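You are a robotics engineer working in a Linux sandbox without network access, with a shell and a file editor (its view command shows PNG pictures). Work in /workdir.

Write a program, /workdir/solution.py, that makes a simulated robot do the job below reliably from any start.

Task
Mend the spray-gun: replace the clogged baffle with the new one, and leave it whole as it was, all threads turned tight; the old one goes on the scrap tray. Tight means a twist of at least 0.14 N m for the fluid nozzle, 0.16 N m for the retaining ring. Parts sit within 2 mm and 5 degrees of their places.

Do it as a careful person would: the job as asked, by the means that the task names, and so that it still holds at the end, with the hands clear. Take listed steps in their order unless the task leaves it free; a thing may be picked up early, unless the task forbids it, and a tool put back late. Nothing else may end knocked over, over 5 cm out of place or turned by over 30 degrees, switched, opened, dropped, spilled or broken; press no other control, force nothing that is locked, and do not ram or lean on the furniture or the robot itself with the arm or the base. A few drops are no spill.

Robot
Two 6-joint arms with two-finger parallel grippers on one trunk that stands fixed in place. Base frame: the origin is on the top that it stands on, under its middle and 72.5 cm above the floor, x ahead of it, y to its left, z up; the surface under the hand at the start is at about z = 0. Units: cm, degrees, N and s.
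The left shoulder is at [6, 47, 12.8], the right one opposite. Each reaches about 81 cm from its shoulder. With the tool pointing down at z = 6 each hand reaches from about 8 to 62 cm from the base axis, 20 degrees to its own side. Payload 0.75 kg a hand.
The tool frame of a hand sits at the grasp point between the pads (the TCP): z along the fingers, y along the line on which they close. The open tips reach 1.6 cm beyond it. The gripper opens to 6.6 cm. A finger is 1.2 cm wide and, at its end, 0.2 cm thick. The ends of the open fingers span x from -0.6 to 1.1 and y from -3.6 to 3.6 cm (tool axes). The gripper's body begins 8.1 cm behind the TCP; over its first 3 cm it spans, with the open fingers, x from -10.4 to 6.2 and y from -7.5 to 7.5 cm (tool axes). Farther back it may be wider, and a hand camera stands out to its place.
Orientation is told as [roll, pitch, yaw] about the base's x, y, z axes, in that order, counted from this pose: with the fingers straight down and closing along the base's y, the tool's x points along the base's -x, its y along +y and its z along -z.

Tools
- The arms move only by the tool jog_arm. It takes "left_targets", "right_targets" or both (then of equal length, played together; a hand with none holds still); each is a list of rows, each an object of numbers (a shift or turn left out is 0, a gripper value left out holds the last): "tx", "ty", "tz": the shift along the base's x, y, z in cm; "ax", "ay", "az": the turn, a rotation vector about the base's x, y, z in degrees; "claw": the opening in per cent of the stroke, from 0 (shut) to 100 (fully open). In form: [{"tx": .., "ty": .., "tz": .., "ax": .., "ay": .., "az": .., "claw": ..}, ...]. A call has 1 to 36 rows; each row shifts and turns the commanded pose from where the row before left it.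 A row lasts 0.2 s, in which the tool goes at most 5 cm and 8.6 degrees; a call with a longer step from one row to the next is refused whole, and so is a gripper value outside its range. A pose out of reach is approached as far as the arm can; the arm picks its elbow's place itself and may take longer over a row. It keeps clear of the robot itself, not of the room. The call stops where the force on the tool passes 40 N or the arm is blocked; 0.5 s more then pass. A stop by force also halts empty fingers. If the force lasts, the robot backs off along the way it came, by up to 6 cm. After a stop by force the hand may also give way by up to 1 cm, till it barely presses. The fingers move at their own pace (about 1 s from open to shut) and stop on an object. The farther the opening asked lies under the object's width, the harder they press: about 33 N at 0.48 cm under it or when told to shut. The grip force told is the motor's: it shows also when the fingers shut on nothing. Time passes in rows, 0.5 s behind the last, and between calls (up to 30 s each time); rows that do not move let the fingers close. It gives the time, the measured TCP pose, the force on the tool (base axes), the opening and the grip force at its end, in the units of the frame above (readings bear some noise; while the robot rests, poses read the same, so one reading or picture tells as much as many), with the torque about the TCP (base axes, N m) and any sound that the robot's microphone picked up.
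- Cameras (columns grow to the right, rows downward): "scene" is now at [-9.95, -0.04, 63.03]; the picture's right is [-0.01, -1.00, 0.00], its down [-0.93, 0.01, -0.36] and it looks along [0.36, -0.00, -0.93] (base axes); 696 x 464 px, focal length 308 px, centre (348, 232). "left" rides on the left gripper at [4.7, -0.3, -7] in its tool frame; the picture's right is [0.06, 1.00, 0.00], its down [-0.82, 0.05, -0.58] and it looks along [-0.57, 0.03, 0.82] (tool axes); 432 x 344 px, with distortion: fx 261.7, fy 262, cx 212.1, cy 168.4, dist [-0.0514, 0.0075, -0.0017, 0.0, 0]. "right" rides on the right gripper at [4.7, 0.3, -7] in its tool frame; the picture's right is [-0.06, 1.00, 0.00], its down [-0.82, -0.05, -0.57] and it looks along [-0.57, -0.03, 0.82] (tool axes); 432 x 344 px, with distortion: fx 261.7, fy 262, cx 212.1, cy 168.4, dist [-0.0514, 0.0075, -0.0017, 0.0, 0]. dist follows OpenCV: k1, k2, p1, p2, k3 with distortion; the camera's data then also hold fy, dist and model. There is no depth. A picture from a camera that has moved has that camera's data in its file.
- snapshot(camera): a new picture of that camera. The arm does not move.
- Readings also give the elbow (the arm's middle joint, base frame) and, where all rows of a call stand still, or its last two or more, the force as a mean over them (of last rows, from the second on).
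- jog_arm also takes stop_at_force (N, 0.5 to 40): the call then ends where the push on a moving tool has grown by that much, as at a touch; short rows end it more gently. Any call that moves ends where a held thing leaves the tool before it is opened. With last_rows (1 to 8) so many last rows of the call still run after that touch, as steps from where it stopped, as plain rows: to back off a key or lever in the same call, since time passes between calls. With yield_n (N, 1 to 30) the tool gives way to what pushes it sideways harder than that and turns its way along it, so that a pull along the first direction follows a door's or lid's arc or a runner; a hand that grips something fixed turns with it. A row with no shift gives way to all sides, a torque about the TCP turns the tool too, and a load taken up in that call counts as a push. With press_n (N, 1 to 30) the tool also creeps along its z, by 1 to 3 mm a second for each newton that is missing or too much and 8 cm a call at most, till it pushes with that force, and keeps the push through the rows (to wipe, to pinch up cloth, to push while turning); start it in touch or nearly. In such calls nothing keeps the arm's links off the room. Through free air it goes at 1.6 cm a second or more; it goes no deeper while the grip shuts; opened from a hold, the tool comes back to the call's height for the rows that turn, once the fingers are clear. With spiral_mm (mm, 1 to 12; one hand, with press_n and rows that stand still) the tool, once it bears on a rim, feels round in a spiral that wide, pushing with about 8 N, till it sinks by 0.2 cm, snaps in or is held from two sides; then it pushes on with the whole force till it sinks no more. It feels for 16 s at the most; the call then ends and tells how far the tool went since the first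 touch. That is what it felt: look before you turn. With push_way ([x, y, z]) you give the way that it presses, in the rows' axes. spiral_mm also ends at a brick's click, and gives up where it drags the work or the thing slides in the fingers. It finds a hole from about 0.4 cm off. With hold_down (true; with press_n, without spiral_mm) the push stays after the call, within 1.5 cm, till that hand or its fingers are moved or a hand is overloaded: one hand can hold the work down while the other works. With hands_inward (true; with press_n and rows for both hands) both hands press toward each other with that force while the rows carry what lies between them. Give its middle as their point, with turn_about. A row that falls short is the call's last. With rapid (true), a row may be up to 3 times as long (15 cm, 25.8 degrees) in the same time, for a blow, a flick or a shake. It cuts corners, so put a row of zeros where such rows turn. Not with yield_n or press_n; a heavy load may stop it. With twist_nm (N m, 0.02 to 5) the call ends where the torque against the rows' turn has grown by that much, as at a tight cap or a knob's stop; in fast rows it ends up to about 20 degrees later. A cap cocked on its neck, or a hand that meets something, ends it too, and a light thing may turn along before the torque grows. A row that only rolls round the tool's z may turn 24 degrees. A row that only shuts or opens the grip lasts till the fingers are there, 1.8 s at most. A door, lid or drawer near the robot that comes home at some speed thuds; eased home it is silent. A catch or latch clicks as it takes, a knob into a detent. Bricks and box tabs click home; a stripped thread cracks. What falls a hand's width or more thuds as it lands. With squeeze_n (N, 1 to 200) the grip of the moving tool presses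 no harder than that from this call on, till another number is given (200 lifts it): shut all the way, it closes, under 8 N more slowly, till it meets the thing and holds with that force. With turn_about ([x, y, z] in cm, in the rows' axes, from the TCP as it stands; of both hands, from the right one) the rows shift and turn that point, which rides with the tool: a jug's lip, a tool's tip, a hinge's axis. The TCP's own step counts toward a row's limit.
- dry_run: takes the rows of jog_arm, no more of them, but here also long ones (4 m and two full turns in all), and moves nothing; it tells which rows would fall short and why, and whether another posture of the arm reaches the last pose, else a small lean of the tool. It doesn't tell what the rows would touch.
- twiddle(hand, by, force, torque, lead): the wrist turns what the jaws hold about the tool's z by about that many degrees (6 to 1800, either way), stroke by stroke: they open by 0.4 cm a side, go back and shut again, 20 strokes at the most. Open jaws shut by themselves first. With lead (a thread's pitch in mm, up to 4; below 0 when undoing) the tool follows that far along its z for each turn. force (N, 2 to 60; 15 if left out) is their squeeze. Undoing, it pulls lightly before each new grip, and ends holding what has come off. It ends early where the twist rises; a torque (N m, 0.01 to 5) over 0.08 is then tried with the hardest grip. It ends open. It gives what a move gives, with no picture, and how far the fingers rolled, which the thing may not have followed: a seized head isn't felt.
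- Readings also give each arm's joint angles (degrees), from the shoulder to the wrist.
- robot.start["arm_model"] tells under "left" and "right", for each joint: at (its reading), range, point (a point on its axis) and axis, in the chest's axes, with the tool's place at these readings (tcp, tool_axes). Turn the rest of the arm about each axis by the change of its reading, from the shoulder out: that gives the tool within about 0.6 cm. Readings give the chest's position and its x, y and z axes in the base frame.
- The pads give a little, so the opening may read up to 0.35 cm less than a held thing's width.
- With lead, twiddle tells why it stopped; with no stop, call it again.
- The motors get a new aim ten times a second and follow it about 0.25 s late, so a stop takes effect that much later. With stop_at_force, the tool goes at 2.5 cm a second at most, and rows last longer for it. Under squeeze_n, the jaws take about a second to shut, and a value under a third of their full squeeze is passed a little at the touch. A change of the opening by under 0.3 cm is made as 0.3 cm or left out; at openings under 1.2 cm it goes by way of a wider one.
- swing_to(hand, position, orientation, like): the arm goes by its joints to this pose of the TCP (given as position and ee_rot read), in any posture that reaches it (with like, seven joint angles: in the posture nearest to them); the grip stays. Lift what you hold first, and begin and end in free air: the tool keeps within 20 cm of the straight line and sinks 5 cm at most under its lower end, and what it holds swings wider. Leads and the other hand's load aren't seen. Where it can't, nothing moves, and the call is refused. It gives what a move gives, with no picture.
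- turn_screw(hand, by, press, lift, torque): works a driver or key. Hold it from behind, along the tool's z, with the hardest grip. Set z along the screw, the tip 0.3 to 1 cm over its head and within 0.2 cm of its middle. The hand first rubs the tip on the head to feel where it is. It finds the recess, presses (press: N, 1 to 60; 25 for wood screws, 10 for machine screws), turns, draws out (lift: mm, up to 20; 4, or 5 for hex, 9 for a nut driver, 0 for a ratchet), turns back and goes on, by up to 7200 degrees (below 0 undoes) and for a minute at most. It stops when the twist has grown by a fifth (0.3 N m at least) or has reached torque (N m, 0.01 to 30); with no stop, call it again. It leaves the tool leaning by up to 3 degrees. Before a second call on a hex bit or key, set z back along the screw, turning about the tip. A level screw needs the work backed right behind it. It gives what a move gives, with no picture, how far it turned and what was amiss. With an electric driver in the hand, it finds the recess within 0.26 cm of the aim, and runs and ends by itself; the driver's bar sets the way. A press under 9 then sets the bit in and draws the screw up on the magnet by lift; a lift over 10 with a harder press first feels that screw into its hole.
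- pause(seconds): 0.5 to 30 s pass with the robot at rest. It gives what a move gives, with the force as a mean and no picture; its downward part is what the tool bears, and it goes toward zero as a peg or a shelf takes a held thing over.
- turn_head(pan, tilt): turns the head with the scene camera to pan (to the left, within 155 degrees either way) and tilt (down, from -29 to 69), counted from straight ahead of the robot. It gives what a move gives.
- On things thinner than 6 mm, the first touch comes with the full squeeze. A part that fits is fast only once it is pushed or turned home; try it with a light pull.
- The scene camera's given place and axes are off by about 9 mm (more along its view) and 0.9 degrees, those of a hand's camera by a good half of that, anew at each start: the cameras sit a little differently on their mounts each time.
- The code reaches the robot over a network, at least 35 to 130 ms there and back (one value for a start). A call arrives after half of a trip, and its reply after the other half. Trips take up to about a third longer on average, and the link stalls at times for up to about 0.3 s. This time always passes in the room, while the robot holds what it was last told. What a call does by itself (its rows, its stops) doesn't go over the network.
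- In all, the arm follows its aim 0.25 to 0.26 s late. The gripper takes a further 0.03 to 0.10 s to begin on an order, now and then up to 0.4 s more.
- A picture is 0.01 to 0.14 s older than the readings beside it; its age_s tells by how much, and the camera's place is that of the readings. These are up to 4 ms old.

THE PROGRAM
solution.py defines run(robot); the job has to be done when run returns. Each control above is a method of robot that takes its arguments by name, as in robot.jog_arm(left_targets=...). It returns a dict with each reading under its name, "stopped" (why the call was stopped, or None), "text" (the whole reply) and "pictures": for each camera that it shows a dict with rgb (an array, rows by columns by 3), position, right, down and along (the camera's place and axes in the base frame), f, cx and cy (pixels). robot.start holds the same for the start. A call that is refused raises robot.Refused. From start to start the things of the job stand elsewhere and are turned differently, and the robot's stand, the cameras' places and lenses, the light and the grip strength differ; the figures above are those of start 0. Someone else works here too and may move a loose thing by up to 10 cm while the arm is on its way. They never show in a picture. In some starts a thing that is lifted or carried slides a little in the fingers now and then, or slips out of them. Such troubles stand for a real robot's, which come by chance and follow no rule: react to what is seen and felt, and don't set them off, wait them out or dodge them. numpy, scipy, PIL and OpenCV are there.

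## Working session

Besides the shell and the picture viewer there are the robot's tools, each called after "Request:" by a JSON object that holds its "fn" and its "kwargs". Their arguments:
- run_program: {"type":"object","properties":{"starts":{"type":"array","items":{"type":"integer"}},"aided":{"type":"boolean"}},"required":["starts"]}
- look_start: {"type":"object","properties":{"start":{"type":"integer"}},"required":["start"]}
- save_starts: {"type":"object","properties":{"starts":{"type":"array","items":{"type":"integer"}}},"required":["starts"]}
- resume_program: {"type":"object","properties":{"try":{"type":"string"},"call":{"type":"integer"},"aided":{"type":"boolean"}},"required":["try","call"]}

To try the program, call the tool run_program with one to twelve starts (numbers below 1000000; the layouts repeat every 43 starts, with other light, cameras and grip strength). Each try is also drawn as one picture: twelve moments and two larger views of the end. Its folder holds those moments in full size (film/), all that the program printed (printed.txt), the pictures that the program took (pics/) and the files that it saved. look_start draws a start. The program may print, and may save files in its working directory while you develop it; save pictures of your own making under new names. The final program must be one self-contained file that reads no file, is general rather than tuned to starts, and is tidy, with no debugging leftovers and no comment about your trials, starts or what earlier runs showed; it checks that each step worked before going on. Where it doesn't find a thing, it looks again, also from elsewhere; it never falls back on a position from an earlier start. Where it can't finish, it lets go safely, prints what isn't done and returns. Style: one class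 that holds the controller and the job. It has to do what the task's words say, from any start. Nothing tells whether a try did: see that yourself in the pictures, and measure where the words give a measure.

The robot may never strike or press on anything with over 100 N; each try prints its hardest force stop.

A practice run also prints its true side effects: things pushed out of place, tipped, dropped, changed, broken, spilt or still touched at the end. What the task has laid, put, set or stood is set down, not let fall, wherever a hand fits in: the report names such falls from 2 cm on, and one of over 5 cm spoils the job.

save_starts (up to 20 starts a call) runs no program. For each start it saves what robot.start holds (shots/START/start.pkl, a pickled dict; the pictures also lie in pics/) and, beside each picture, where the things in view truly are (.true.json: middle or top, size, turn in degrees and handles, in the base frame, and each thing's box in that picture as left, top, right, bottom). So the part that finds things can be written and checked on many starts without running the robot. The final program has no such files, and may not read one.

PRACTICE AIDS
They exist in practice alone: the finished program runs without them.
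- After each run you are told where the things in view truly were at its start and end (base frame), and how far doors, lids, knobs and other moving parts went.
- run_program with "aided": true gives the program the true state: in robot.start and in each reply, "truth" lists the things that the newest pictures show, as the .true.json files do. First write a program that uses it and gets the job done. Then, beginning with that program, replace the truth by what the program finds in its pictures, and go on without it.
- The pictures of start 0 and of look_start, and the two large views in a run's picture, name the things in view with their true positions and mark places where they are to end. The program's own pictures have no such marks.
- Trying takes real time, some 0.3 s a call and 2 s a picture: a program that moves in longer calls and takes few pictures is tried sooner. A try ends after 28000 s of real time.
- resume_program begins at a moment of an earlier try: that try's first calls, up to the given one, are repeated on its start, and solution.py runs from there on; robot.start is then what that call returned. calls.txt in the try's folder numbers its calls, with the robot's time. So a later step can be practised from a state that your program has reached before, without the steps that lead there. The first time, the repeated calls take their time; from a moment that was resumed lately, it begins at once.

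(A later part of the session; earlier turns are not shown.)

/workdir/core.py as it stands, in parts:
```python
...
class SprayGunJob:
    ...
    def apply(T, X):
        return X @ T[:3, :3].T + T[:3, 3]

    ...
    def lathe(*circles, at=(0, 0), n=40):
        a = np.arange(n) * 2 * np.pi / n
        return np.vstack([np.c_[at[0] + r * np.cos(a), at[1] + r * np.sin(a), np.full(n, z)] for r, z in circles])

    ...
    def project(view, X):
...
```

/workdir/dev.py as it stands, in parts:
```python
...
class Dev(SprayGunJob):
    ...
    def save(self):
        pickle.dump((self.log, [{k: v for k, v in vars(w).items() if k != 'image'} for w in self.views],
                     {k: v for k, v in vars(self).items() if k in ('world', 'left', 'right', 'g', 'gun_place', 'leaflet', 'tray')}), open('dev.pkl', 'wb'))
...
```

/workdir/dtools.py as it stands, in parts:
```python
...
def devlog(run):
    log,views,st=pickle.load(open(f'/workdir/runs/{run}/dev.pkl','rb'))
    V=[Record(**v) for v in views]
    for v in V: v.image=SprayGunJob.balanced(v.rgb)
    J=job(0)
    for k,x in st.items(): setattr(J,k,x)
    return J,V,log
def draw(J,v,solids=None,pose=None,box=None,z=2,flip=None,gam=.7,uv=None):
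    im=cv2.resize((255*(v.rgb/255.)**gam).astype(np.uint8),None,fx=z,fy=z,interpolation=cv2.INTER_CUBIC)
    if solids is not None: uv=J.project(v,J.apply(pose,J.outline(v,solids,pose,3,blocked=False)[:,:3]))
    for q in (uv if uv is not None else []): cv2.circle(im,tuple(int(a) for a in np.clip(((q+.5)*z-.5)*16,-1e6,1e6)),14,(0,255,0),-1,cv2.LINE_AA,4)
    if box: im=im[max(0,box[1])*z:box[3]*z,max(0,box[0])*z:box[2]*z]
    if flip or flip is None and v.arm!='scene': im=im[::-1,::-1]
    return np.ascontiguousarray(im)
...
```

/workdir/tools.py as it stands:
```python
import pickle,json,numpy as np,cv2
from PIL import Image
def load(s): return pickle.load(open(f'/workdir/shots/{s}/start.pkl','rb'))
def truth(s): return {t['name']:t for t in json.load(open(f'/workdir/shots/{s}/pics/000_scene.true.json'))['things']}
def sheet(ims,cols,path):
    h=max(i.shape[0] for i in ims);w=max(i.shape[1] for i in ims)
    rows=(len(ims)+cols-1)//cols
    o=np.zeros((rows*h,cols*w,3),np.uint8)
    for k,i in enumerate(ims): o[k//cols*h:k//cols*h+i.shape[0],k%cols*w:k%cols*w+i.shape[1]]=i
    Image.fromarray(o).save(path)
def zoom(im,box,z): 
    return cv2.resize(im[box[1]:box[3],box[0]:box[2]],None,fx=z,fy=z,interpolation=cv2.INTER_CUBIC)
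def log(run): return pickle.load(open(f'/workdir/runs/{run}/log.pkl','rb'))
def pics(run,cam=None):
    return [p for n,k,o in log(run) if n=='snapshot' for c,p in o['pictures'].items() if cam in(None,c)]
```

```bash
cd /workdir; for s in 20 30; do echo == $s; grep -n -B14 -A60 "left the tool" runs/020_start$s/log.txt | grep -v "~~~\|  File \|^[0-9]*-    [a-z]\|Traceback" | cut -c1-240 | head -64; done
```

```text
== 20
129- 185  322.8      let_go  -> None p [9.96 6.62 1.84] zax [-0.3 -0.2] yaw -90.2 F [-0.6, 1.2, -0.4] Tz -0.02 gap 3.54 0.0
130- 187  324.6      locate 29 left fluid nozzle [0.77] (array([10.05,  6.88, -0.17]), 15, 0) true [10.   6.9] 0.00 yaw 113.0 tilt 0
131- 187  324.6  > take_off seal ring
132- 188  328.2    travel [ 0.   -0.22 20.  ] 4.6 -> None p [-0.04 -0.27 20.02] zax [-0.22  0.24] yaw -90.2 F [-0.4, 3.8, -0.8] Tz -0.02 gap 4.55 0.1
133- 191  331.0    sink_to [ 0.   -0.22 15.05] -> None p [-0.11 -0.28 15.03] zax [ 0.01 -0.34] yaw -89.9 F [0.3, -0.9, 2.6] Tz 0.0 gap 4.55 0.0
134- 192  331.8    trim True 1 [-0.04 -0.06 -0.06 -0.45 -0.21 -0.01]
135- 194  333.8    close_on seal ring [ 0.  0. 13.] -> None p [-0.02 -0.27 14.85] zax [ 0.21 -0.45] yaw -90.0 F [-1.4, 1.1, 0.7] Tz 0.0 gap 2.99 33.3
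136- 197  337.7    hold 31 seal ring [0.87, 0.88] in hand [ 0.35 -0.01  1.93] ax [-0.66  0.09] gap 2.94 est [-0.01  0.24 19.49] yaw -0.3 true [0.  0.1] 19.50 yaw -98.0 tilt 1
137- 197  337.7  > park
138- 197  337.7    > survey
139- 198  337.7      find_tray True [0.91, 0.91, 0.41]
140- 198  337.7      locate 32 scene new baffle [0.81] (array([-13.95,   5.38,   0.02]), 22, 0) true [-13.8   5.3] 0.00 yaw -61.0 tilt 0
141- 198  337.7      locate 32 scene air cap [0.83] (array([-2.28, 16.16, -0.19]), -48, 0) true [-2.1 16.1] 0.00 yaw -135.0 tilt 0
142- 198  337.7    free_spot  -> (array([-24.,  10.,   0.]), -90, 0) p [ 0.   -0.12 21.42] zax [0.18 0.24] yaw -90.1 F [-0.7, -1.4, -3.7] Tz 0.04 gap 2.94 32.5
143: 199  344.5    ! jog_arm {'stopped': 'stopped in row 17 (left hand): the held thing left the tool; the commanded pose is now the measured one', 'heard': 'thud'}
144: 199  344.5  !! ERROR the arm was stopped: stopped in row 17 (left hand): the held thing left the tool; the commanded pose is now the measured one
169:RuntimeError: the arm was stopped: stopped in row 17 (left hand): the held thing left the tool; the commanded pose is now the measured one
170-
171- 199  344.5  > recover
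172- 200  345.6  > recover
173- 200  345.6  > search seal ring
174- 201  349.6    travel [ 2.66 35.57 30.  ] -> None p [ 2.2  35.17 30.05] zax [0.07 0.14] yaw -0.1 F [-4.4, 0.0, -4.8] Tz 0.01 gap 0.0 25.8
175- 202  350.8    > survey
176- 203  350.8      find_tray True [0.91, 0.92, 0.42]
177- 203  350.8      locate 33 scene new baffle [0.82] (array([-13.96,   5.38,   0.02]), 22, 0) true [-13.8   5.3] 0.00 yaw -61.0 tilt 0
178- 203  350.8      locate 33 scene retaining ring [0.79] (array([ 8.07, 17.16, -0.2 ]), 16, 0) true [ 7.8 17. ] 0.00 yaw 104.0 tilt 0
179- 203  350.8      locate 33 scene air cap [0.81] (array([-2.29, 16.14, -0.2 ]), -48, 0) true [-2.1 16.1] 0.00 yaw -135.0 tilt 0
180- 203  350.8      locate 33 scene fluid nozzle [0.46, 0.42] (array([10.26,  7.1 , -0.12]), 15, 0) true [10.   6.9] 0.00 yaw 113.0 tilt 0
181- 203  350.8      locate 33 scene seal ring [0.88, 0.53, 0.52] (array([-23.75,   9.1 ,  -0.02]), 0, 0) true [-23.6   8.9] 0.00 yaw -104.0 tilt 0
182- 204  353.8  > take_off_baffle
183- 204  353.8    > calibrate [((0, -15, 26), 80, 5), ((0, -10, 22), 80, 15)]
184- 205  357.6      travel [  0. -15.  26.] -> None p [  0.01 -14.83  24.64] zax [-0.    3.35] yaw 79.7 F [-2.7, -7.9, -4.6] Tz -0.03 gap 6.6 0.0
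185- 206  357.6      sight 34 True [0.73] change [ 0.09 -0.03  0.17  0.51 -1.44  0.7 ] at [  0.09 -14.86  24.81]
186- 207  359.9      travel [  0. -10.  22.] -> None p [-0.02 -9.98 21.98] zax [ 2.71 14.57] yaw 80.2 F [1.0, 1.7, 3.0] Tz 0.05 gap 6.6 0.0
187- 208  359.9      sight 35 True [0.72] change [-0.04  0.04 -0.02 -0.08  0.05 -0.1 ] at [-0.07 -9.94 21.96]
188- 208  359.9    > calibrate [((0, -5, 21), 80, 18)]
189- 209  361.9      travel [ 0. -5. 21.] -> None p [ 0.02 -5.07 20.66] zax [ 2.79 17.05] yaw 80.0 F [-2.5, -7.3, -1.7] Tz 0.01 gap 6.6 0.0
190- 210  361.9      sight 36 True [0.65] change [ 0.04  0.13 -0.04 -0.2  -0.05 -0.06] at [ 0.06 -4.94 20.62]
191- 210  361.9    > take_off clogged baffle 80 18
192- 211  363.8      travel [-0.   -0.01 20.  ] 4.9 -> None p [-0.04 -0.12 19.73] zax [ 3.09 17.14] yaw 79.9 F [-3.2, -12.0, -4.8] Tz 0.0 gap 4.9 0.0
193- 212  363.8      sight 37 True [0.68] change [ 0.05  0.05 -0.13 -0.13  0.09  0.08] at [ 0.01 -0.07 19.6 ]
194- 214  365.7      sight 38 True [0.59] change [ 0.    0.03 -0.11 -0.08  0.17  0.07] at [ 0.03  0.16 15.51]
195- 215  367.8      sink_to [-0.   -0.01 14.21] -> None p [-0.03 -0.05 13.93] zax [ 2.97 17.2 ] yaw 80.3 F [3.8, 10.6, 1.8] Tz 0.05 gap 4.9 0.1
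196- 218  370.2      trim True 3 [-0.04 -0.06 -0.05 -0.31 -0.36 -0.6 ]
197- 220  372.3      close_on clogged baffle [ 0.   0.  11.8] -> None p [-0.08 -0.07 14.02] zax [ 3.6 17.1] yaw 79.4 F [3.1, 7.7, 3.8] Tz 0.01 gap 3.22 32.9
198- 223  376.7      hold 39 clogged baffle [0.81, 0.82] in hand [ 0.42 -0.    2.37] ax [-18.14  -0.62] gap 3.22 est [-0.03  0.21 19.19] yaw -1.2 true [-0.1  0. ] 19.30 yaw -90.0 tilt 0
199- 223  376.7  > scrap
200- 223  376.7    > survey
201- 224  376.7      find_tray True [0.92, 0.92, 0.42]
202- 224  376.7      locate 40 scene new baffle [0.84] (array([-13.96,   5.38,   0.02]), 22, 0) true [-13.8   5.3] 0.00 yaw -61.0 tilt 0
203- 224  376.7      locate 40 scene retaining ring [0.83] (array([ 8.06, 17.18, -0.19]), 12, 0) true [ 7.8 17. ] 0.00 yaw 104.0 tilt 0
204- 224  376.7      locate 40 scene air cap [0.79] (array([-2.26, 16.09, -0.2 ]), -48, 0) true [-2.1 16.1] 0.00 yaw -135.0 tilt 0
205- 224  376.7      locate 40 scene seal ring [0.87, 0.87, 0.54] (array([-23.75,   9.09,  -0.03]), -1, 0) true [-23.6   8.9] 0.00 yaw -104.0 tilt 0
206- 225  383.1    travel [ -9.43 -24.32  12.38] -> None p [ -9.5  -24.19  13.26] zax [ 9.63 16.29] yaw 60.6 F [-0.2, 0.9, 2.6] Tz -0.06 gap 3.22 33.2
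207- 226  383.1    hold 41 clogged baffle [0.69, 0.69] in hand [ 0.42 -0.01  2.38] ax [-18.03  -1.06] gap 3.22 est [ -9.28 -23.86  10.88] yaw -21.1 true [ -9.4 -24.1] 11.00 yaw -108.0 tilt 2
208- 226  383.1    find_tray True [0.87, 0.87, 0.44]
209- 226  383.1    > set_down [ -9.08 -23.97   0.4 ] 60
210- 227  383.1      hold 42 clogged baffle [0.7, 0.7] in hand [ 0.41 -0.    2.39] ax [-17.89  -1.35] gap 3.22 est [ -9.28 -23.84  10.87] yaw -22.0 true [ -9.3 -24.1] 11.00 yaw -108.0 tilt 2
211- 229  388.8      hold 43 clogged baffle [0.81, 0.81] in hand [ 0.42 -0.01  2.37] ax [-18.06  -0.89] gap 3.22 est [ -9.09 -23.97   2.99] yaw -21.2 true [ -9.2 -24.2] 3.20 yaw -109.0 tilt 1
212- 230  390.8      sink_to [ -9.29 -24.25   3.68] -> None p [ -9.22 -24.18   3.7 ] zax [ 9.96 15.2 ] yaw 59.5 F [-0.1, 1.4, 3.5] Tz -0.05 gap 3.22 33.6
213- 237  396.7      lower [ -9.29 -24.25   1.28] -> True p [ -9.28 -24.15   2.59] zax [ 9.72 15.44] yaw 60.2 F [-1.5, -5.3, 8.2] Tz -0.02 gap 3.22 33.3
214- 239  399.4      let_go  -> None p [ -9.18 -24.13   2.59] zax [10.  15.6] yaw 60.0 F [-0.8, 0.5, 0.9] Tz 0.02 gap 4.83 0.0
215- 241  401.2      locate 44 right clogged baffle [0.65] (array([ -9.02, -23.89,   0.03]), -21, 0) true [ -9.  -24.1] 0.40 yaw -109.0 tilt 0
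216- 242  405.4    travel [  2.66 -52.43  30.  ] -> None p [  2.82 -52.24  29.77] zax [-0.04  0.21] yaw 0.2 F [-2.9, 0.7, -4.9] Tz -0.03 gap 4.83 0.0
== 30
256- 360  532.2    locate 63 scene retaining ring [0.84] (array([-9.98, 12.3 , -0.21]), 14, 0) true [-10.   12.1] 0.00 yaw 104.0 tilt 0
257- 360  532.2    locate 63 scene air cap [0.71] (array([ 9.77, 12.27, -0.17]), -4, 0) true [10.  12.1] 0.00 yaw -90.0 tilt 0
258- 360  532.2    locate 63 scene fluid nozzle [0.38, 0.35] (array([-0.32, 19.35, -0.16]), 7, 0) true [-0.1 19. ] 0.00 yaw 113.0 tilt 0
259- 360  532.2    locate 63 scene clogged baffle [0.67] (array([ -4.27, -24.21,   0.19]), -28, 0) true [ -4.3 -24. ] 0.40 yaw -109.0 tilt 0
260- 360  532.2  > pick_up fluid nozzle
261- 360  532.2    best_grasp fluid nozzle -> (np.float64(-90.0), 0) p [ 0.01 -0.2  21.35] zax [ 0.5  -0.61] yaw -90.2 F [-4.8, 10.2, -4.9] Tz -0.01 gap 4.49 0.0
262- 361  536.7    travel [-0.1  18.69  9.83] 3.96 -> None p [-0.15 18.66 10.15] zax [ 0.28 -0.28] yaw -89.6 F [1.8, -0.8, 3.3] Tz 0.03 gap 3.98 0.0
263- 362  536.7    locate 64 left fluid nozzle [0.77] (array([-0.09, 18.94, -0.18]), 5, 0) true [-0.1 19. ] 0.00 yaw 113.0 tilt 0
264- 364  538.6    locate 65 left fluid nozzle [0.83] (array([-0.06, 18.9 , -0.06]), 5, 0) true [-0.1 19. ] 0.00 yaw 113.0 tilt 0
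265- 365  540.6    sink_to [-0.06 18.68  2.49] -> None p [ 0.04 18.64  2.51] zax [ 0.23 -0.11] yaw -90.2 F [0.6, -1.4, 3.5] Tz 0.02 gap 3.98 0.1
266- 366  540.6    locate 66 left fluid nozzle [0.63] (array([-0.04, 18.97,  0.01]), 4, 0) true [-0.1 19. ] 0.00 yaw 113.0 tilt 0
267- 367  541.8    trim True 1 [ 0.05 -0.08  0.06 -0.11 -0.13 -0.31]
268- 370  544.3    lower [-0.04 18.75  2.01] -> False p [-0.04 18.79  2.06] zax [0.13 0.01] yaw -89.9 F [4.6, -5.3, -2.1] Tz 0.02 gap 3.98 0.1
269- 372  546.3    close_on fluid nozzle [-0.04 18.97  0.01] -> None p [-0.01 18.79  2.08] zax [0.23 0.01] yaw -89.9 F [1.2, -1.0, 0.2] Tz 0.02 gap 1.93 33.2
270: 373  548.6    ! jog_arm {'stopped': 'stopped in row 6 (left hand): the held thing left the tool; the commanded pose is now the measured one'}
271: 373  548.6  !! ERROR the arm was stopped: stopped in row 6 (left hand): the held thing left the tool; the commanded pose is now the measured one
293:RuntimeError: the arm was stopped: stopped in row 6 (left hand): the held thing left the tool; the commanded pose is now the measured one
294-
295- 373  548.6  > recover
296- 374  550.1  > recover
297- 374  550.1  > search fluid nozzle
298- 375  554.1    travel [-1.91 38.33 30.  ] -> None p [-2.02 38.04 30.33] zax [0.73 0.29] yaw -0.1 F [-0.2, -0.6, -4.0] Tz -0.04 gap 0.0 25.7
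299- 376  555.2    > survey
300- 377  555.2      find_tray True [0.93, 0.42, 0.92]
301- 377  555.2      locate 67 scene retaining ring [0.84] (array([-9.99, 12.29, -0.22]), 13, 0) true [-10.   12.1] 0.00 yaw 104.0 tilt 0
302- 377  555.2      locate 67 scene air cap [0.67] (array([ 9.63, 12.29, -0.2 ]), -3, 0) true [10.  12.1] 0.00 yaw -90.0 tilt 0
303- 377  555.2      locate 67 scene clogged baffle [0.7] (array([ -4.24, -24.3 ,   0.21]), -28, 0) true [ -4.3 -24. ] 0.40 yaw -109.0 tilt 0
304- 377  555.2      locate 67 scene fluid nozzle [0.42, 0.4, 0.37] None true [-1.  19.2] 0.00 yaw 117.0 tilt 0
305- 378  558.9    > survey
306- 379  558.9      find_tray True [0.82, 0.41, 0.82]
307- 379  558.9      locate 68 scene retaining ring [0.79] (array([-10.62,  11.81,  -0.29]), 12, 0) true [-10.   12.1] 0.00 yaw 104.0 tilt 0
308- 379  558.9      locate 68 scene air cap [0.5] (array([ 9.34, 11.99, -0.27]), 4, 0) true [10.  12.1] 0.00 yaw -90.0 tilt 0
309- 379  558.9      locate 68 scene clogged baffle [0.64] (array([ -4.79, -24.73,   0.18]), -27, 0) true [ -4.3 -24. ] 0.40 yaw -109.0 tilt 0
310- 379  558.9      locate 68 scene fluid nozzle [0.45, 0.42, 0.4] (array([-2.42, 18.83, -0.07]), -152, 90) true [-1.  19.2] 0.00 yaw 117.0 tilt 0
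311- 380  564.0  > survey
312- 381  564.0    find_tray True [0.94, 0.44, 0.94]
313- 381  564.0    locate 69 scene retaining ring [0.74] (array([-9.96, 12.26, -0.2 ]), 14, 0) true [-10.   12.1] 0.00 yaw 104.0 tilt 0
314- 381  564.0    locate 69 scene air cap [0.71] (array([ 9.78, 12.16, -0.17]), -2, 0) true [10.  12.1] 0.00 yaw -90.0 tilt 0
315- 381  564.0    locate 69 scene clogged baffle [0.78] (array([ -4.31, -24.23,   0.18]), -28, 0) true [ -4.3 -24. ] 0.40 yaw -109.0 tilt 0
316- 381  564.0    locate 69 scene fluid nozzle [0.45, 0.39, 0.39] (array([-1.64, 19.21, -0.01]), -120, 90) true [-1.  19.2] 0.00 yaw 117.0 tilt 0
317- 381  564.0  > pick_up fluid nozzle
318- 381  564.0    best_grasp fluid nozzle -> (0, -12) p [-1.98 38.11 30.66] zax [1.14 0.11] yaw 0.2 F [0.5, -1.5, -1.2] Tz 0.01 gap 0.0 25.6
319- 382  572.4    travel [-2.87 18.6  10.04] 3.96 -> None p [-2.67 18.86  9.75] zax [9.93 5.64] yaw -152.0 F [-0.9, -0.5, 3.1] Tz 0.06 gap 4.0 0.0
320- 383  572.4    locate 70 left fluid nozzle [0.9, 0.63, 0.61] (array([-0.91, 19.27, -0.12]), -1, 0) true [-1.  19.2] 0.00 yaw 117.0 tilt 0
321- 383  572.4  > survey
322- 384  572.4    find_tray True [0.94, 0.44, 0.94]
323- 384  572.4    locate 71 scene retaining ring [0.76] (array([-9.95, 12.28, -0.19]), 14, 0) true [-10.   12.1] 0.00 yaw 104.0 tilt 0
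324- 384  572.4    locate 71 scene clogged baffle [0.74] (array([ -4.25, -24.23,   0.2 ]), -28, 0) true [ -4.3 -24. ] 0.40 yaw -109.0 tilt 0
325- 384  572.4  > pick_up fluid nozzle
326- 384  572.4    best_grasp fluid nozzle -> (np.float64(-90.0), 0) p [-2.67 18.86  9.75] zax [9.93 5.64] yaw -152.0 F [-0.9, -0.5, 3.1] Tz 0.06 gap 4.0 0.0
327- 385  579.5    travel [-0.91 19.05  9.88] 3.96 -> None p [-0.93 19.01 10.12] zax [0.24 0.22] yaw -90.0 F [3.4, -5.0, 1.2] Tz -0.04 gap 4.0 0.0
328- 386  579.5    locate 72 left fluid nozzle [0.79, 0.78, 0.59] (array([-0.99, 19.23, -0.23]), -4, 0) true [-1.  19.2] 0.00 yaw 117.0 tilt 0
329- 388  583.8    locate 73 left fluid nozzle [0.81, 0.81, 0.63] (array([-0.96, 19.24, -0.02]), -4, 0) true [-1.  19.2] 0.00 yaw 117.0 tilt 0
330- 389  589.6    sink_to [-0.96 19.02  2.53] -> None p [-0.92 19.04  2.57] zax [ 0.1  -0.09] yaw -89.8 F [0.3, -1.5, 3.0] Tz 0.04 gap 4.0 0.2
331- 390  589.6    locate 74 left fluid nozzle [0.65, 0.65, 0.62] (array([-0.97, 19.24,  0.02]), -3, 0) true [-1.  19.2] 0.00 yaw 117.0 tilt 0
332- 392  596.0    trim True 2 [ 0.02 -0.   -0.09 -0.39 -0.02  0.12]
333- 394  597.6    lower [-0.97 19.02  2.02] -> False p [-0.96 19.04  2.01] zax [-0.09  0.12] yaw -89.9 F [-3.4, 4.1, -0.3] Tz 0.0 gap 4.0 0.1
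334- 396  599.6    close_on fluid nozzle [-0.97 19.24  0.02] -> None p [-0.95 19.07  2.02] zax [-0.1   0.32] yaw -89.9 F [0.4, -0.4, 0.1] Tz 0.03 gap 1.96 33.5
335- 398  601.5    hold 75 fluid nozzle [0.63, 0.63] in hand [0.17 0.01 1.98] ax [-0.47 -0.04] gap 1.96 est [-0.98 19.37  5.02] yaw -2.0 true [-1.  19.4] 5.00 yaw 110.0 tilt 0
336- 399  603.5  > put_on
337- 400  607.0    travel [-0.01 -0.16 21.5 ] -> None p [-0.14 -0.33 21.02] zax [-0.34  0.18] yaw -89.7 F [-4.4, 10.3, -4.6] Tz -0.01 gap 1.96 32.6
338- 401  607.0    hold 76 fluid nozzle [0.67, 0.7] in hand [0.22 0.01 1.92] ax [-1.08  0.02] gap 1.96 est [-0.15 -0.1  19.1 ] yaw -1.1 true [-0.1 -0.2] 19.00 yaw 111.0 tilt 0
339- 403  608.9    hold 77 fluid nozzle [0.63, 0.63] in hand [0.22 0.   1.92] ax [-1.12  0.09] gap 1.96 est [ 0.06 -0.11 15.99] yaw -1.6 true [ 0.1 -0.1] 15.90 yaw 111.0 tilt 1
340- 404  610.6    sink_to [-0.01 -0.18 17.02] -> None p [-0.04 -0.17 16.83] zax [ 0.1  -0.93] yaw -90.0 F [6.9, -10.3, 1.9] Tz -0.02 gap 1.96 32.6
```

```bash
cd /workdir; grep -n "MOVED\|locate.*retaining\|free_spot" runs/020_start26/log.txt | cut -c1-220 | head -40; python3 - <<'E'
from dtools import *
J,V,log=devlog('020_start26')
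print(J.world[:3,3], J.leaflet, J.tray)
print({k:p[:3,3] for k,p in V[-1].lying.items()}, V[-1].fallen)
E
```

```text
55:  70  136.3    free_spot  -> (array([ 8., 14.,  0.]), -90, 0) p [ 0.03  0.   21.37] zax [-0.19  1.56] yaw 79.5 F [-1.4, 1.2, -4.3] Tz -0.01 gap 4.56 33.2
63:  85  160.9      locate 15 left retaining ring [0.71] (array([ 8.01, 13.78, -0.26]), 5, 0) true [ 7.9 14. ] 0.00 yaw 104.0 tilt 0
76:  97  174.8    free_spot  -> (array([12.,  6.,  0.]), -90, 0) p [-0.07  0.18 21.32] zax [0.12 0.44] yaw -90.2 F [-0.2, 1.1, -4.1] Tz 0.04 gap 2.89 33.2
121: 167  299.9    free_spot  -> (array([ 0., 17.,  0.]), -45, 0) p [-0.03  0.49 21.34] zax [-0.14  1.4 ] yaw 79.7 F [-1.4, 0.4, -4.7] Tz 0.02 gap 1.95 32.8
141: 194  336.2    free_spot  -> (array([ 6., 22.,  0.]), -90, 0) p [-0.14  0.21 21.26] zax [-0.42  0.17] yaw -90.0 F [-0.6, -0.4, -4.3] Tz 0.01 gap 2.96 33.4
175: 240  393.4      locate 42 scene retaining ring [0.87] (array([ 8.15, 14.05, -0.26]), 6, 0) true [ 7.9 14. ] 0.00 yaw 104.0 tilt 0
192: 258  419.3    locate 47 scene retaining ring [0.9] (array([ 8.15, 14.05, -0.26]), 4, 0) true [ 7.9 14. ] 0.00 yaw 104.0 tilt 0
228: 315  487.7    !! MOVED retaining ring [30.0, 23.0, 1.9] [35.5, 28.2, 1.9] 0
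349: 490  712.4    locate 80 left retaining ring [0.43, 0.28, 0.12] (array([ 27.23, -20.27,   0.04]), 6, 0) true [13.5 19.2] 0.00 yaw 107.0 tilt 0
[-21.55  -8.31  -0.  ] [[ 0.99 -0.1   0.   20.31]
 [ 0.1   0.99  0.   -6.94]
 [ 0.    0.    1.    0.  ]
 [ 0.    0.    0.    1.  ]] [[  0.53  -0.85   0.    -6.64]
 [  0.85   0.53   0.   -26.46]
 [  0.     0.     1.     0.  ]
 [  0.     0.     0.     1.  ]]
{'retaining ring': array([ 27.23, -20.27,   0.04]), 'clogged baffle': array([ -6.28, -26.11,   0.09])} {}
```

```bash
cd /workdir; sed -n 340,356p runs/020_start26/log.txt | cut -c1-220; python3 - <<'E'
from dtools import *
J,V,log=devlog('020_start26')
v=V[80]
im=draw(J,v,uv=J.project(v,J.apply(inv(v.pose),np.vstack([J.lathe((2.4,0),(2.4,3.9),at=p) for p in ((27.23,-20.27),(13.5,19.2),(8,14))]))))
s=draw(J,V[79],z=1)
out=np.zeros((688,864+696,3),np.uint8); out[:,:864]=im; out[:464,864:]=s
Image.fromarray(out).save('tmp/a.png')
E
```

```text
 483  704.1    lower [ 0.02 -0.45 15.63] -> True p [ 0.02 -0.45 16.29] zax [0.29 0.98] yaw -90.4 F [0.9, -1.5, 12.4] Tz 0.0 gap 2.89 33.0
 484  704.1  placed air cap False 0 true [ 0.  -0.2] 13.80 yaw -89.0 tilt 10 | cap true [ 0.  -0.2] 13.80 yaw -89.0 tilt 10
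 486  706.5  let_go  -> None p [ 0.02 -0.44 16.29] zax [0.29 0.98] yaw -90.4 F [0.1, 1.0, -0.2] Tz 0.02 gap 4.49 0.0
 487  708.5  > survey
 488  708.5    find_tray True [0.75, 0.75, 0.41]
 488  708.5    locate 79 scene clogged baffle [0.84] (array([ -6.41, -26.63,   0.11]), -19, 0) true [ -6.4 -26.4] 0.40 yaw -109.0 tilt 0
 488  708.5  > pick_up retaining ring
 488  708.5    best_grasp retaining ring -> (np.float64(-90.0), 0) p [ 0.01 -0.44 21.39] zax [0.28 0.87] yaw -90.5 F [-0.3, 0.8, -4.8] Tz -0.04 gap 4.49 0.0
 489  712.4    travel [ 8.01 13.56 10.24] 6.55 -> None p [ 8.14 13.43 10.49] zax [ 0.   -0.34] yaw -89.9 F [0.8, -0.3, 2.2] Tz -0.03 gap 6.59 0.1
 490  712.4    locate 80 left retaining ring [0.43, 0.28, 0.12] (array([ 27.23, -20.27,   0.04]), 6, 0) true [13.5 19.2] 0.00 yaw 107.0 tilt 0
 490  712.4  > survey
 491  712.4    find_tray True [0.75, 0.75, 0.41]
 491  712.4    locate 81 scene clogged baffle [0.85] (array([ -6.41, -26.63,   0.11]), -19, 0) true [ -6.4 -26.4] 0.40 yaw -109.0 tilt 0
 491  712.4  > pick_up retaining ring
 491  712.4  !! ERROR the retaining ring can't be reached
Traceback (most recent call last):
  File "solution.py", line 1380, in next_step
```

View /workdir/tmp/a.png

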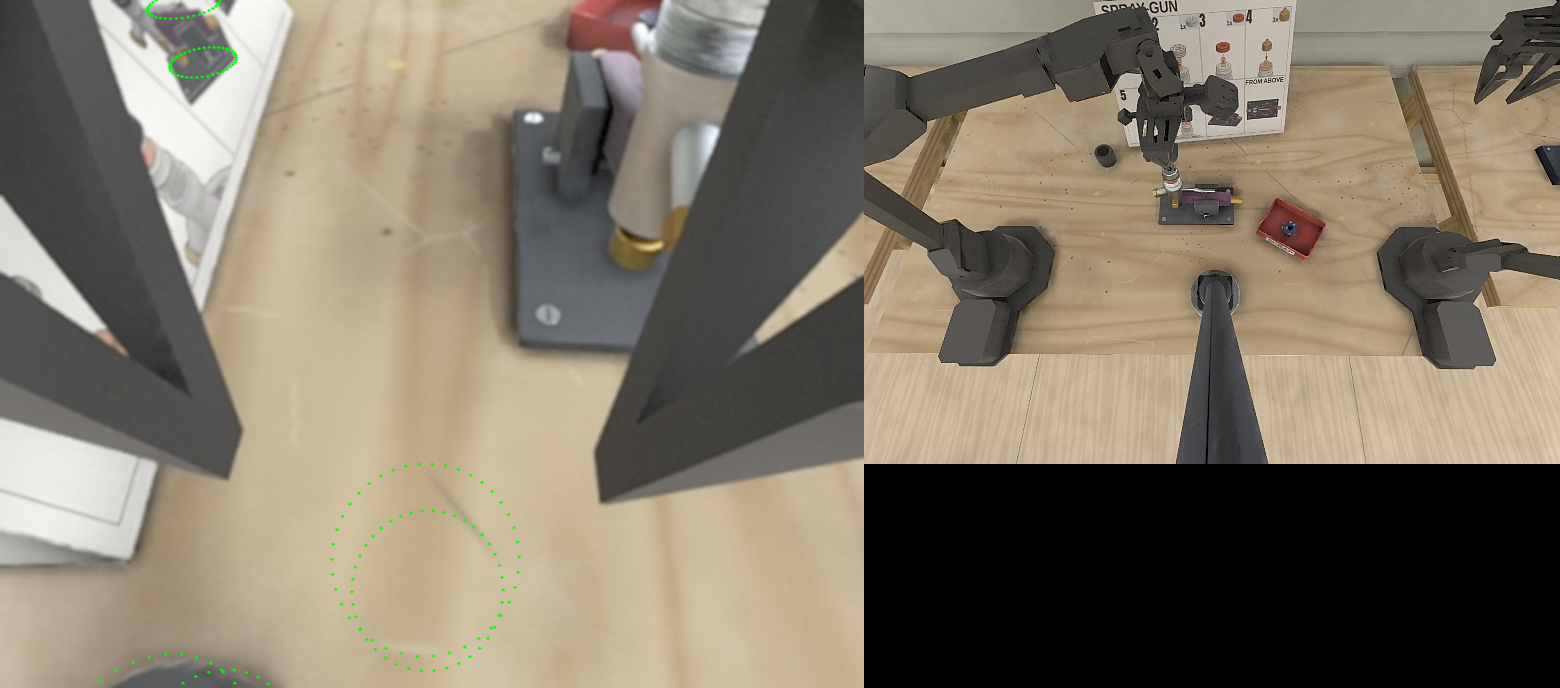

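```bash
cd /workdir; for s in 24 25 29; do grep -n -B9 -A3 "MOVED scrap" runs/020_start$s/log.txt | cut -c1-230; done; grep -n -B4 -A6 "MOVED" runs/020_start26/log.txt | cut -c1-200; grep -c . runs/020_start2*/log.txt; grep "MOVED" runs/020*/log.txt | cut -c1-200
```

```text
178- 254  399.1      locate 42 scene seal ring [0.86] (array([-1.68, 19.32, -0.07]), -6, 0) true [-1.9 19.1] 0.00 yaw -90.0 tilt 0
179- 255  404.4    travel [  6.51 -24.99  11.86] -> None p [  6.59 -25.    12.44] zax [6.01 9.59] yaw 59.8 F [-0.9, 0.3, 2.8] Tz 0.0 gap 3.19 32.9
180- 256  404.4    hold 43 clogged baffle [0.83, 0.84] in hand [ 0.16 -0.01  1.86] ax [-10.15  -0.05] gap 3.19 est [  6.71 -24.83  10.58] yaw -19.3 true [  6.8 -25.1] 10.50 yaw -106.0 tilt 1
181- 256  404.4    find_tray True [0.91, 0.91, 0.39]
182- 256  404.4    > set_down [  6.63 -24.55   0.4 ] 60
183- 257  404.4      hold 44 clogged baffle [0.87, 0.87] in hand [ 0.15 -0.01  1.88] ax [-9.73  0.26] gap 3.19 est [  6.72 -24.82  10.56] yaw -17.4 true [  6.8 -25.1] 10.40 yaw -106.0 tilt 1
184- 259  410.1      hold 45 clogged baffle [0.87, 0.87] in hand [ 0.15 -0.02  1.89] ax [-9.74  0.53] gap 3.19 est [  6.56 -24.4    2.98] yaw -15.1 true [  6.6 -24.7] 3.00 yaw -106.0 tilt 0
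185- 260  412.0      sink_to [  6.53 -24.7    3.19] -> None p [  6.46 -24.68   3.07] zax [4.55 8.61] yaw 60.4 F [-0.6, 0.2, 2.5] Tz 0.03 gap 3.19 33.4
186- 266  416.9      lower [  6.53 -24.7    0.79] -> True p [  6.66 -24.56   2.25] zax [4.74 9.17] yaw 60.0 F [1.0, -0.8, 11.1] Tz 0.0 gap 3.19 33.4
187: 268  419.1      !! MOVED scrap tray [24.1, -20.4, 1.4] [24.8, -20.8, 1.4] 0
188- 268  419.1      let_go  -> None p [  6.67 -24.54   2.26] zax [4.96 9.16] yaw 60.0 F [-1.0, -1.9, 0.5] Tz -0.01 gap 4.79 0.1
189- 270  420.9      locate 46 right clogged baffle [0.65, 0.64] (array([  7.18, -24.83,   0.3 ]), -12, 0) true [  7.4 -25. ] 0.40 yaw -105.0 tilt 0
190- 271  424.8    travel [  6.85 -48.11  30.  ] -> None p [  6.74 -47.88  30.14] zax [-0.05 -0.16] yaw -0.5 F [-3.8, 0.6, -4.8] Tz -0.01 gap 4.79 0.1
176- 241  380.7      locate 42 scene seal ring [0.81] (array([ 8.37, 15.09, -0.09]), -6, 0) true [ 8.2 14.9] 0.00 yaw -90.0 tilt 0
177- 242  386.1    travel [ -4.9  -27.77  11.9 ] -> None p [ -4.9  -27.66  12.74] zax [ 8.96 16.7 ] yaw 60.2 F [-0.1, 1.0, 3.1] Tz -0.02 gap 3.19 32.7
178- 243  386.1    hold 43 clogged baffle [0.84, 0.84] in hand [ 0.06 -0.02  1.98] ax [-17.72   0.23] gap 3.19 est [ -4.6  -27.14  10.85] yaw -20.9 true [ -4.6 -27.5] 10.90 yaw -109.0 tilt 2
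179- 243  386.1    find_tray True [0.89, 0.89, 0.47]
180- 243  386.1    > set_down [ -4.56 -27.14   0.4 ] 60
181- 244  386.1      hold 44 clogged baffle [0.83, 0.83] in hand [ 0.05 -0.03  1.99] ax [-17.69   0.25] gap 3.19 est [ -4.59 -27.14  10.85] yaw -20.9 true [ -4.6 -27.5] 10.80 yaw -109.0 tilt 2
182- 246  391.5      hold 45 clogged baffle [0.83, 0.83] in hand [ 0.06 -0.03  1.98] ax [-17.86   0.38] gap 3.19 est [ -4.76 -27.13   3.15] yaw -20.3 true [ -4.7 -27.5] 3.20 yaw -109.0 tilt 1
183- 247  393.6      sink_to [ -4.85 -27.62   3.2 ] -> None p [ -4.71 -27.57   3.12] zax [ 8.72 15.73] yaw 60.0 F [0.5, -0.2, 3.2] Tz -0.03 gap 3.19 32.6
184- 253  398.4      lower [ -4.85 -27.62   0.8 ] -> True p [ -4.9  -27.52   2.29] zax [ 8.44 16.1 ] yaw 60.4 F [-3.6, -1.7, 12.4] Tz -0.02 gap 3.19 32.7
185: 255  400.5      !! MOVED scrap tray [17.7, -18.0, 1.4] [18.3, -18.4, 1.4] 0
186- 255  400.5      let_go  -> None p [ -4.9  -27.45   2.32] zax [ 8.48 16.18] yaw 60.4 F [-1.3, -1.2, 1.2] Tz -0.03 gap 4.8 0.1
187- 257  402.3      locate 46 right clogged baffle [0.73] (array([ -4.04, -27.57,   0.15]), -22, 0) true [ -4.  -27.7] 0.40 yaw -108.0 tilt 0
188- 258  406.1    travel [  1.39 -53.5   30.  ] -> None p [  1.38 -53.26  29.82] zax [-0.48 -0.13] yaw -0.3 F [-3.1, 0.9, -6.2] Tz -0.01 gap 4.8 0.0
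224- 312  481.0  > pick_up seal ring
225- 312  481.0    best_grasp seal ring -> (np.float64(-90.0), 0) p [ 0.02 -0.15 21.37] zax [0.57 2.34] yaw -99.2 F [0.7, 1.0, -3.1] Tz -0.01 gap 4.76 0.0
226- 313  485.6    travel [ 6.24 21.52  9.74] 4.9 -> None p [ 6.16 21.65 10.21] zax [ 0.3  -0.24] yaw -89.6 F [1.1, -1.1, 3.1] Tz 0.03 gap 4.76 0.0
227- 314  485.6    locate 56 left seal ring [0.76] (array([ 6.23, 21.74, -0.16]), -3, 0) true [ 6.2 21.8] 0.00 yaw -90.0 tilt 0
228: 315  487.7    !! MOVED retaining ring [30.0, 23.0, 1.9] [35.5, 28.2, 1.9] 0
229- 316  487.7    locate 57 left seal ring [0.78] (array([ 6.23, 21.77, -0.11]), -3, 0) true [ 6.2 21.8] 0.00 yaw -90.0 tilt 0
230- 317  489.1    sink_to [ 6.23 21.55  2.34] -> None p [ 6.28 21.51  2.31] zax [-0.09 -0.12] yaw -90.2 F [0.3, 0.0, 2.9] Tz -0.02 gap 4.76 0.1
231- 318  489.1    locate 58 left seal ring [0.87] (array([ 6.25, 21.79, -0.1 ]), 0, 0) true [ 6.2 21.8] 0.00 yaw -90.0 tilt 0
232- 318  489.1    trim True 0 [ 0.04 -0.06  0.11 -0.12  0.09 -0.17]
233- 321  491.9    lower [ 6.25 21.57  1.8 ] -> False p [ 6.1  21.56  1.67] zax [0.02 0.21] yaw -90.1 F [-4.6, 1.7, 3.3] Tz 0.0 gap 4.76 1.0
234- 323  494.0    close_on seal ring [ 6.25 21.79 -0.1 ] -> None p [ 5.93 21.58  1.65] zax [-0.18  0.2 ] yaw -90.3 F [-1.7, -0.2, 3.2] Tz 0.02 gap 2.96 32.2
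runs/020_start20/log.txt:460
runs/020_start21/log.txt:441
runs/020_start22/log.txt:437
runs/020_start23/log.txt:448
runs/020_start24/log.txt:459
runs/020_start25/log.txt:438
runs/020_start26/log.txt:533
runs/020_start27/log.txt:433
runs/020_start28/log.txt:436
runs/020_start29/log.txt:468
runs/020_start24/log.txt: 268  419.1      !! MOVED scrap tray [24.1, -20.4, 1.4] [24.8, -20.8, 1.4] 0
runs/020_start24/log.txt: 372  529.2    !! MOVED fluid nozzle [29.1, 9.9, 1.1] [29.2, 1.1, 1.1] 0
runs/020_start25/log.txt: 255  400.5      !! MOVED scrap tray [17.7, -18.0, 1.4] [18.3, -18.4, 1.4] 0
runs/020_start26/log.txt: 315  487.7    !! MOVED retaining ring [30.0, 23.0, 1.9] [35.5, 28.2, 1.9] 0
runs/020_start29/log.txt: 262  407.8    !! MOVED new baffle [14.7, 22.0, 0.6] [12.6, 27.3, 0.6] 0
```

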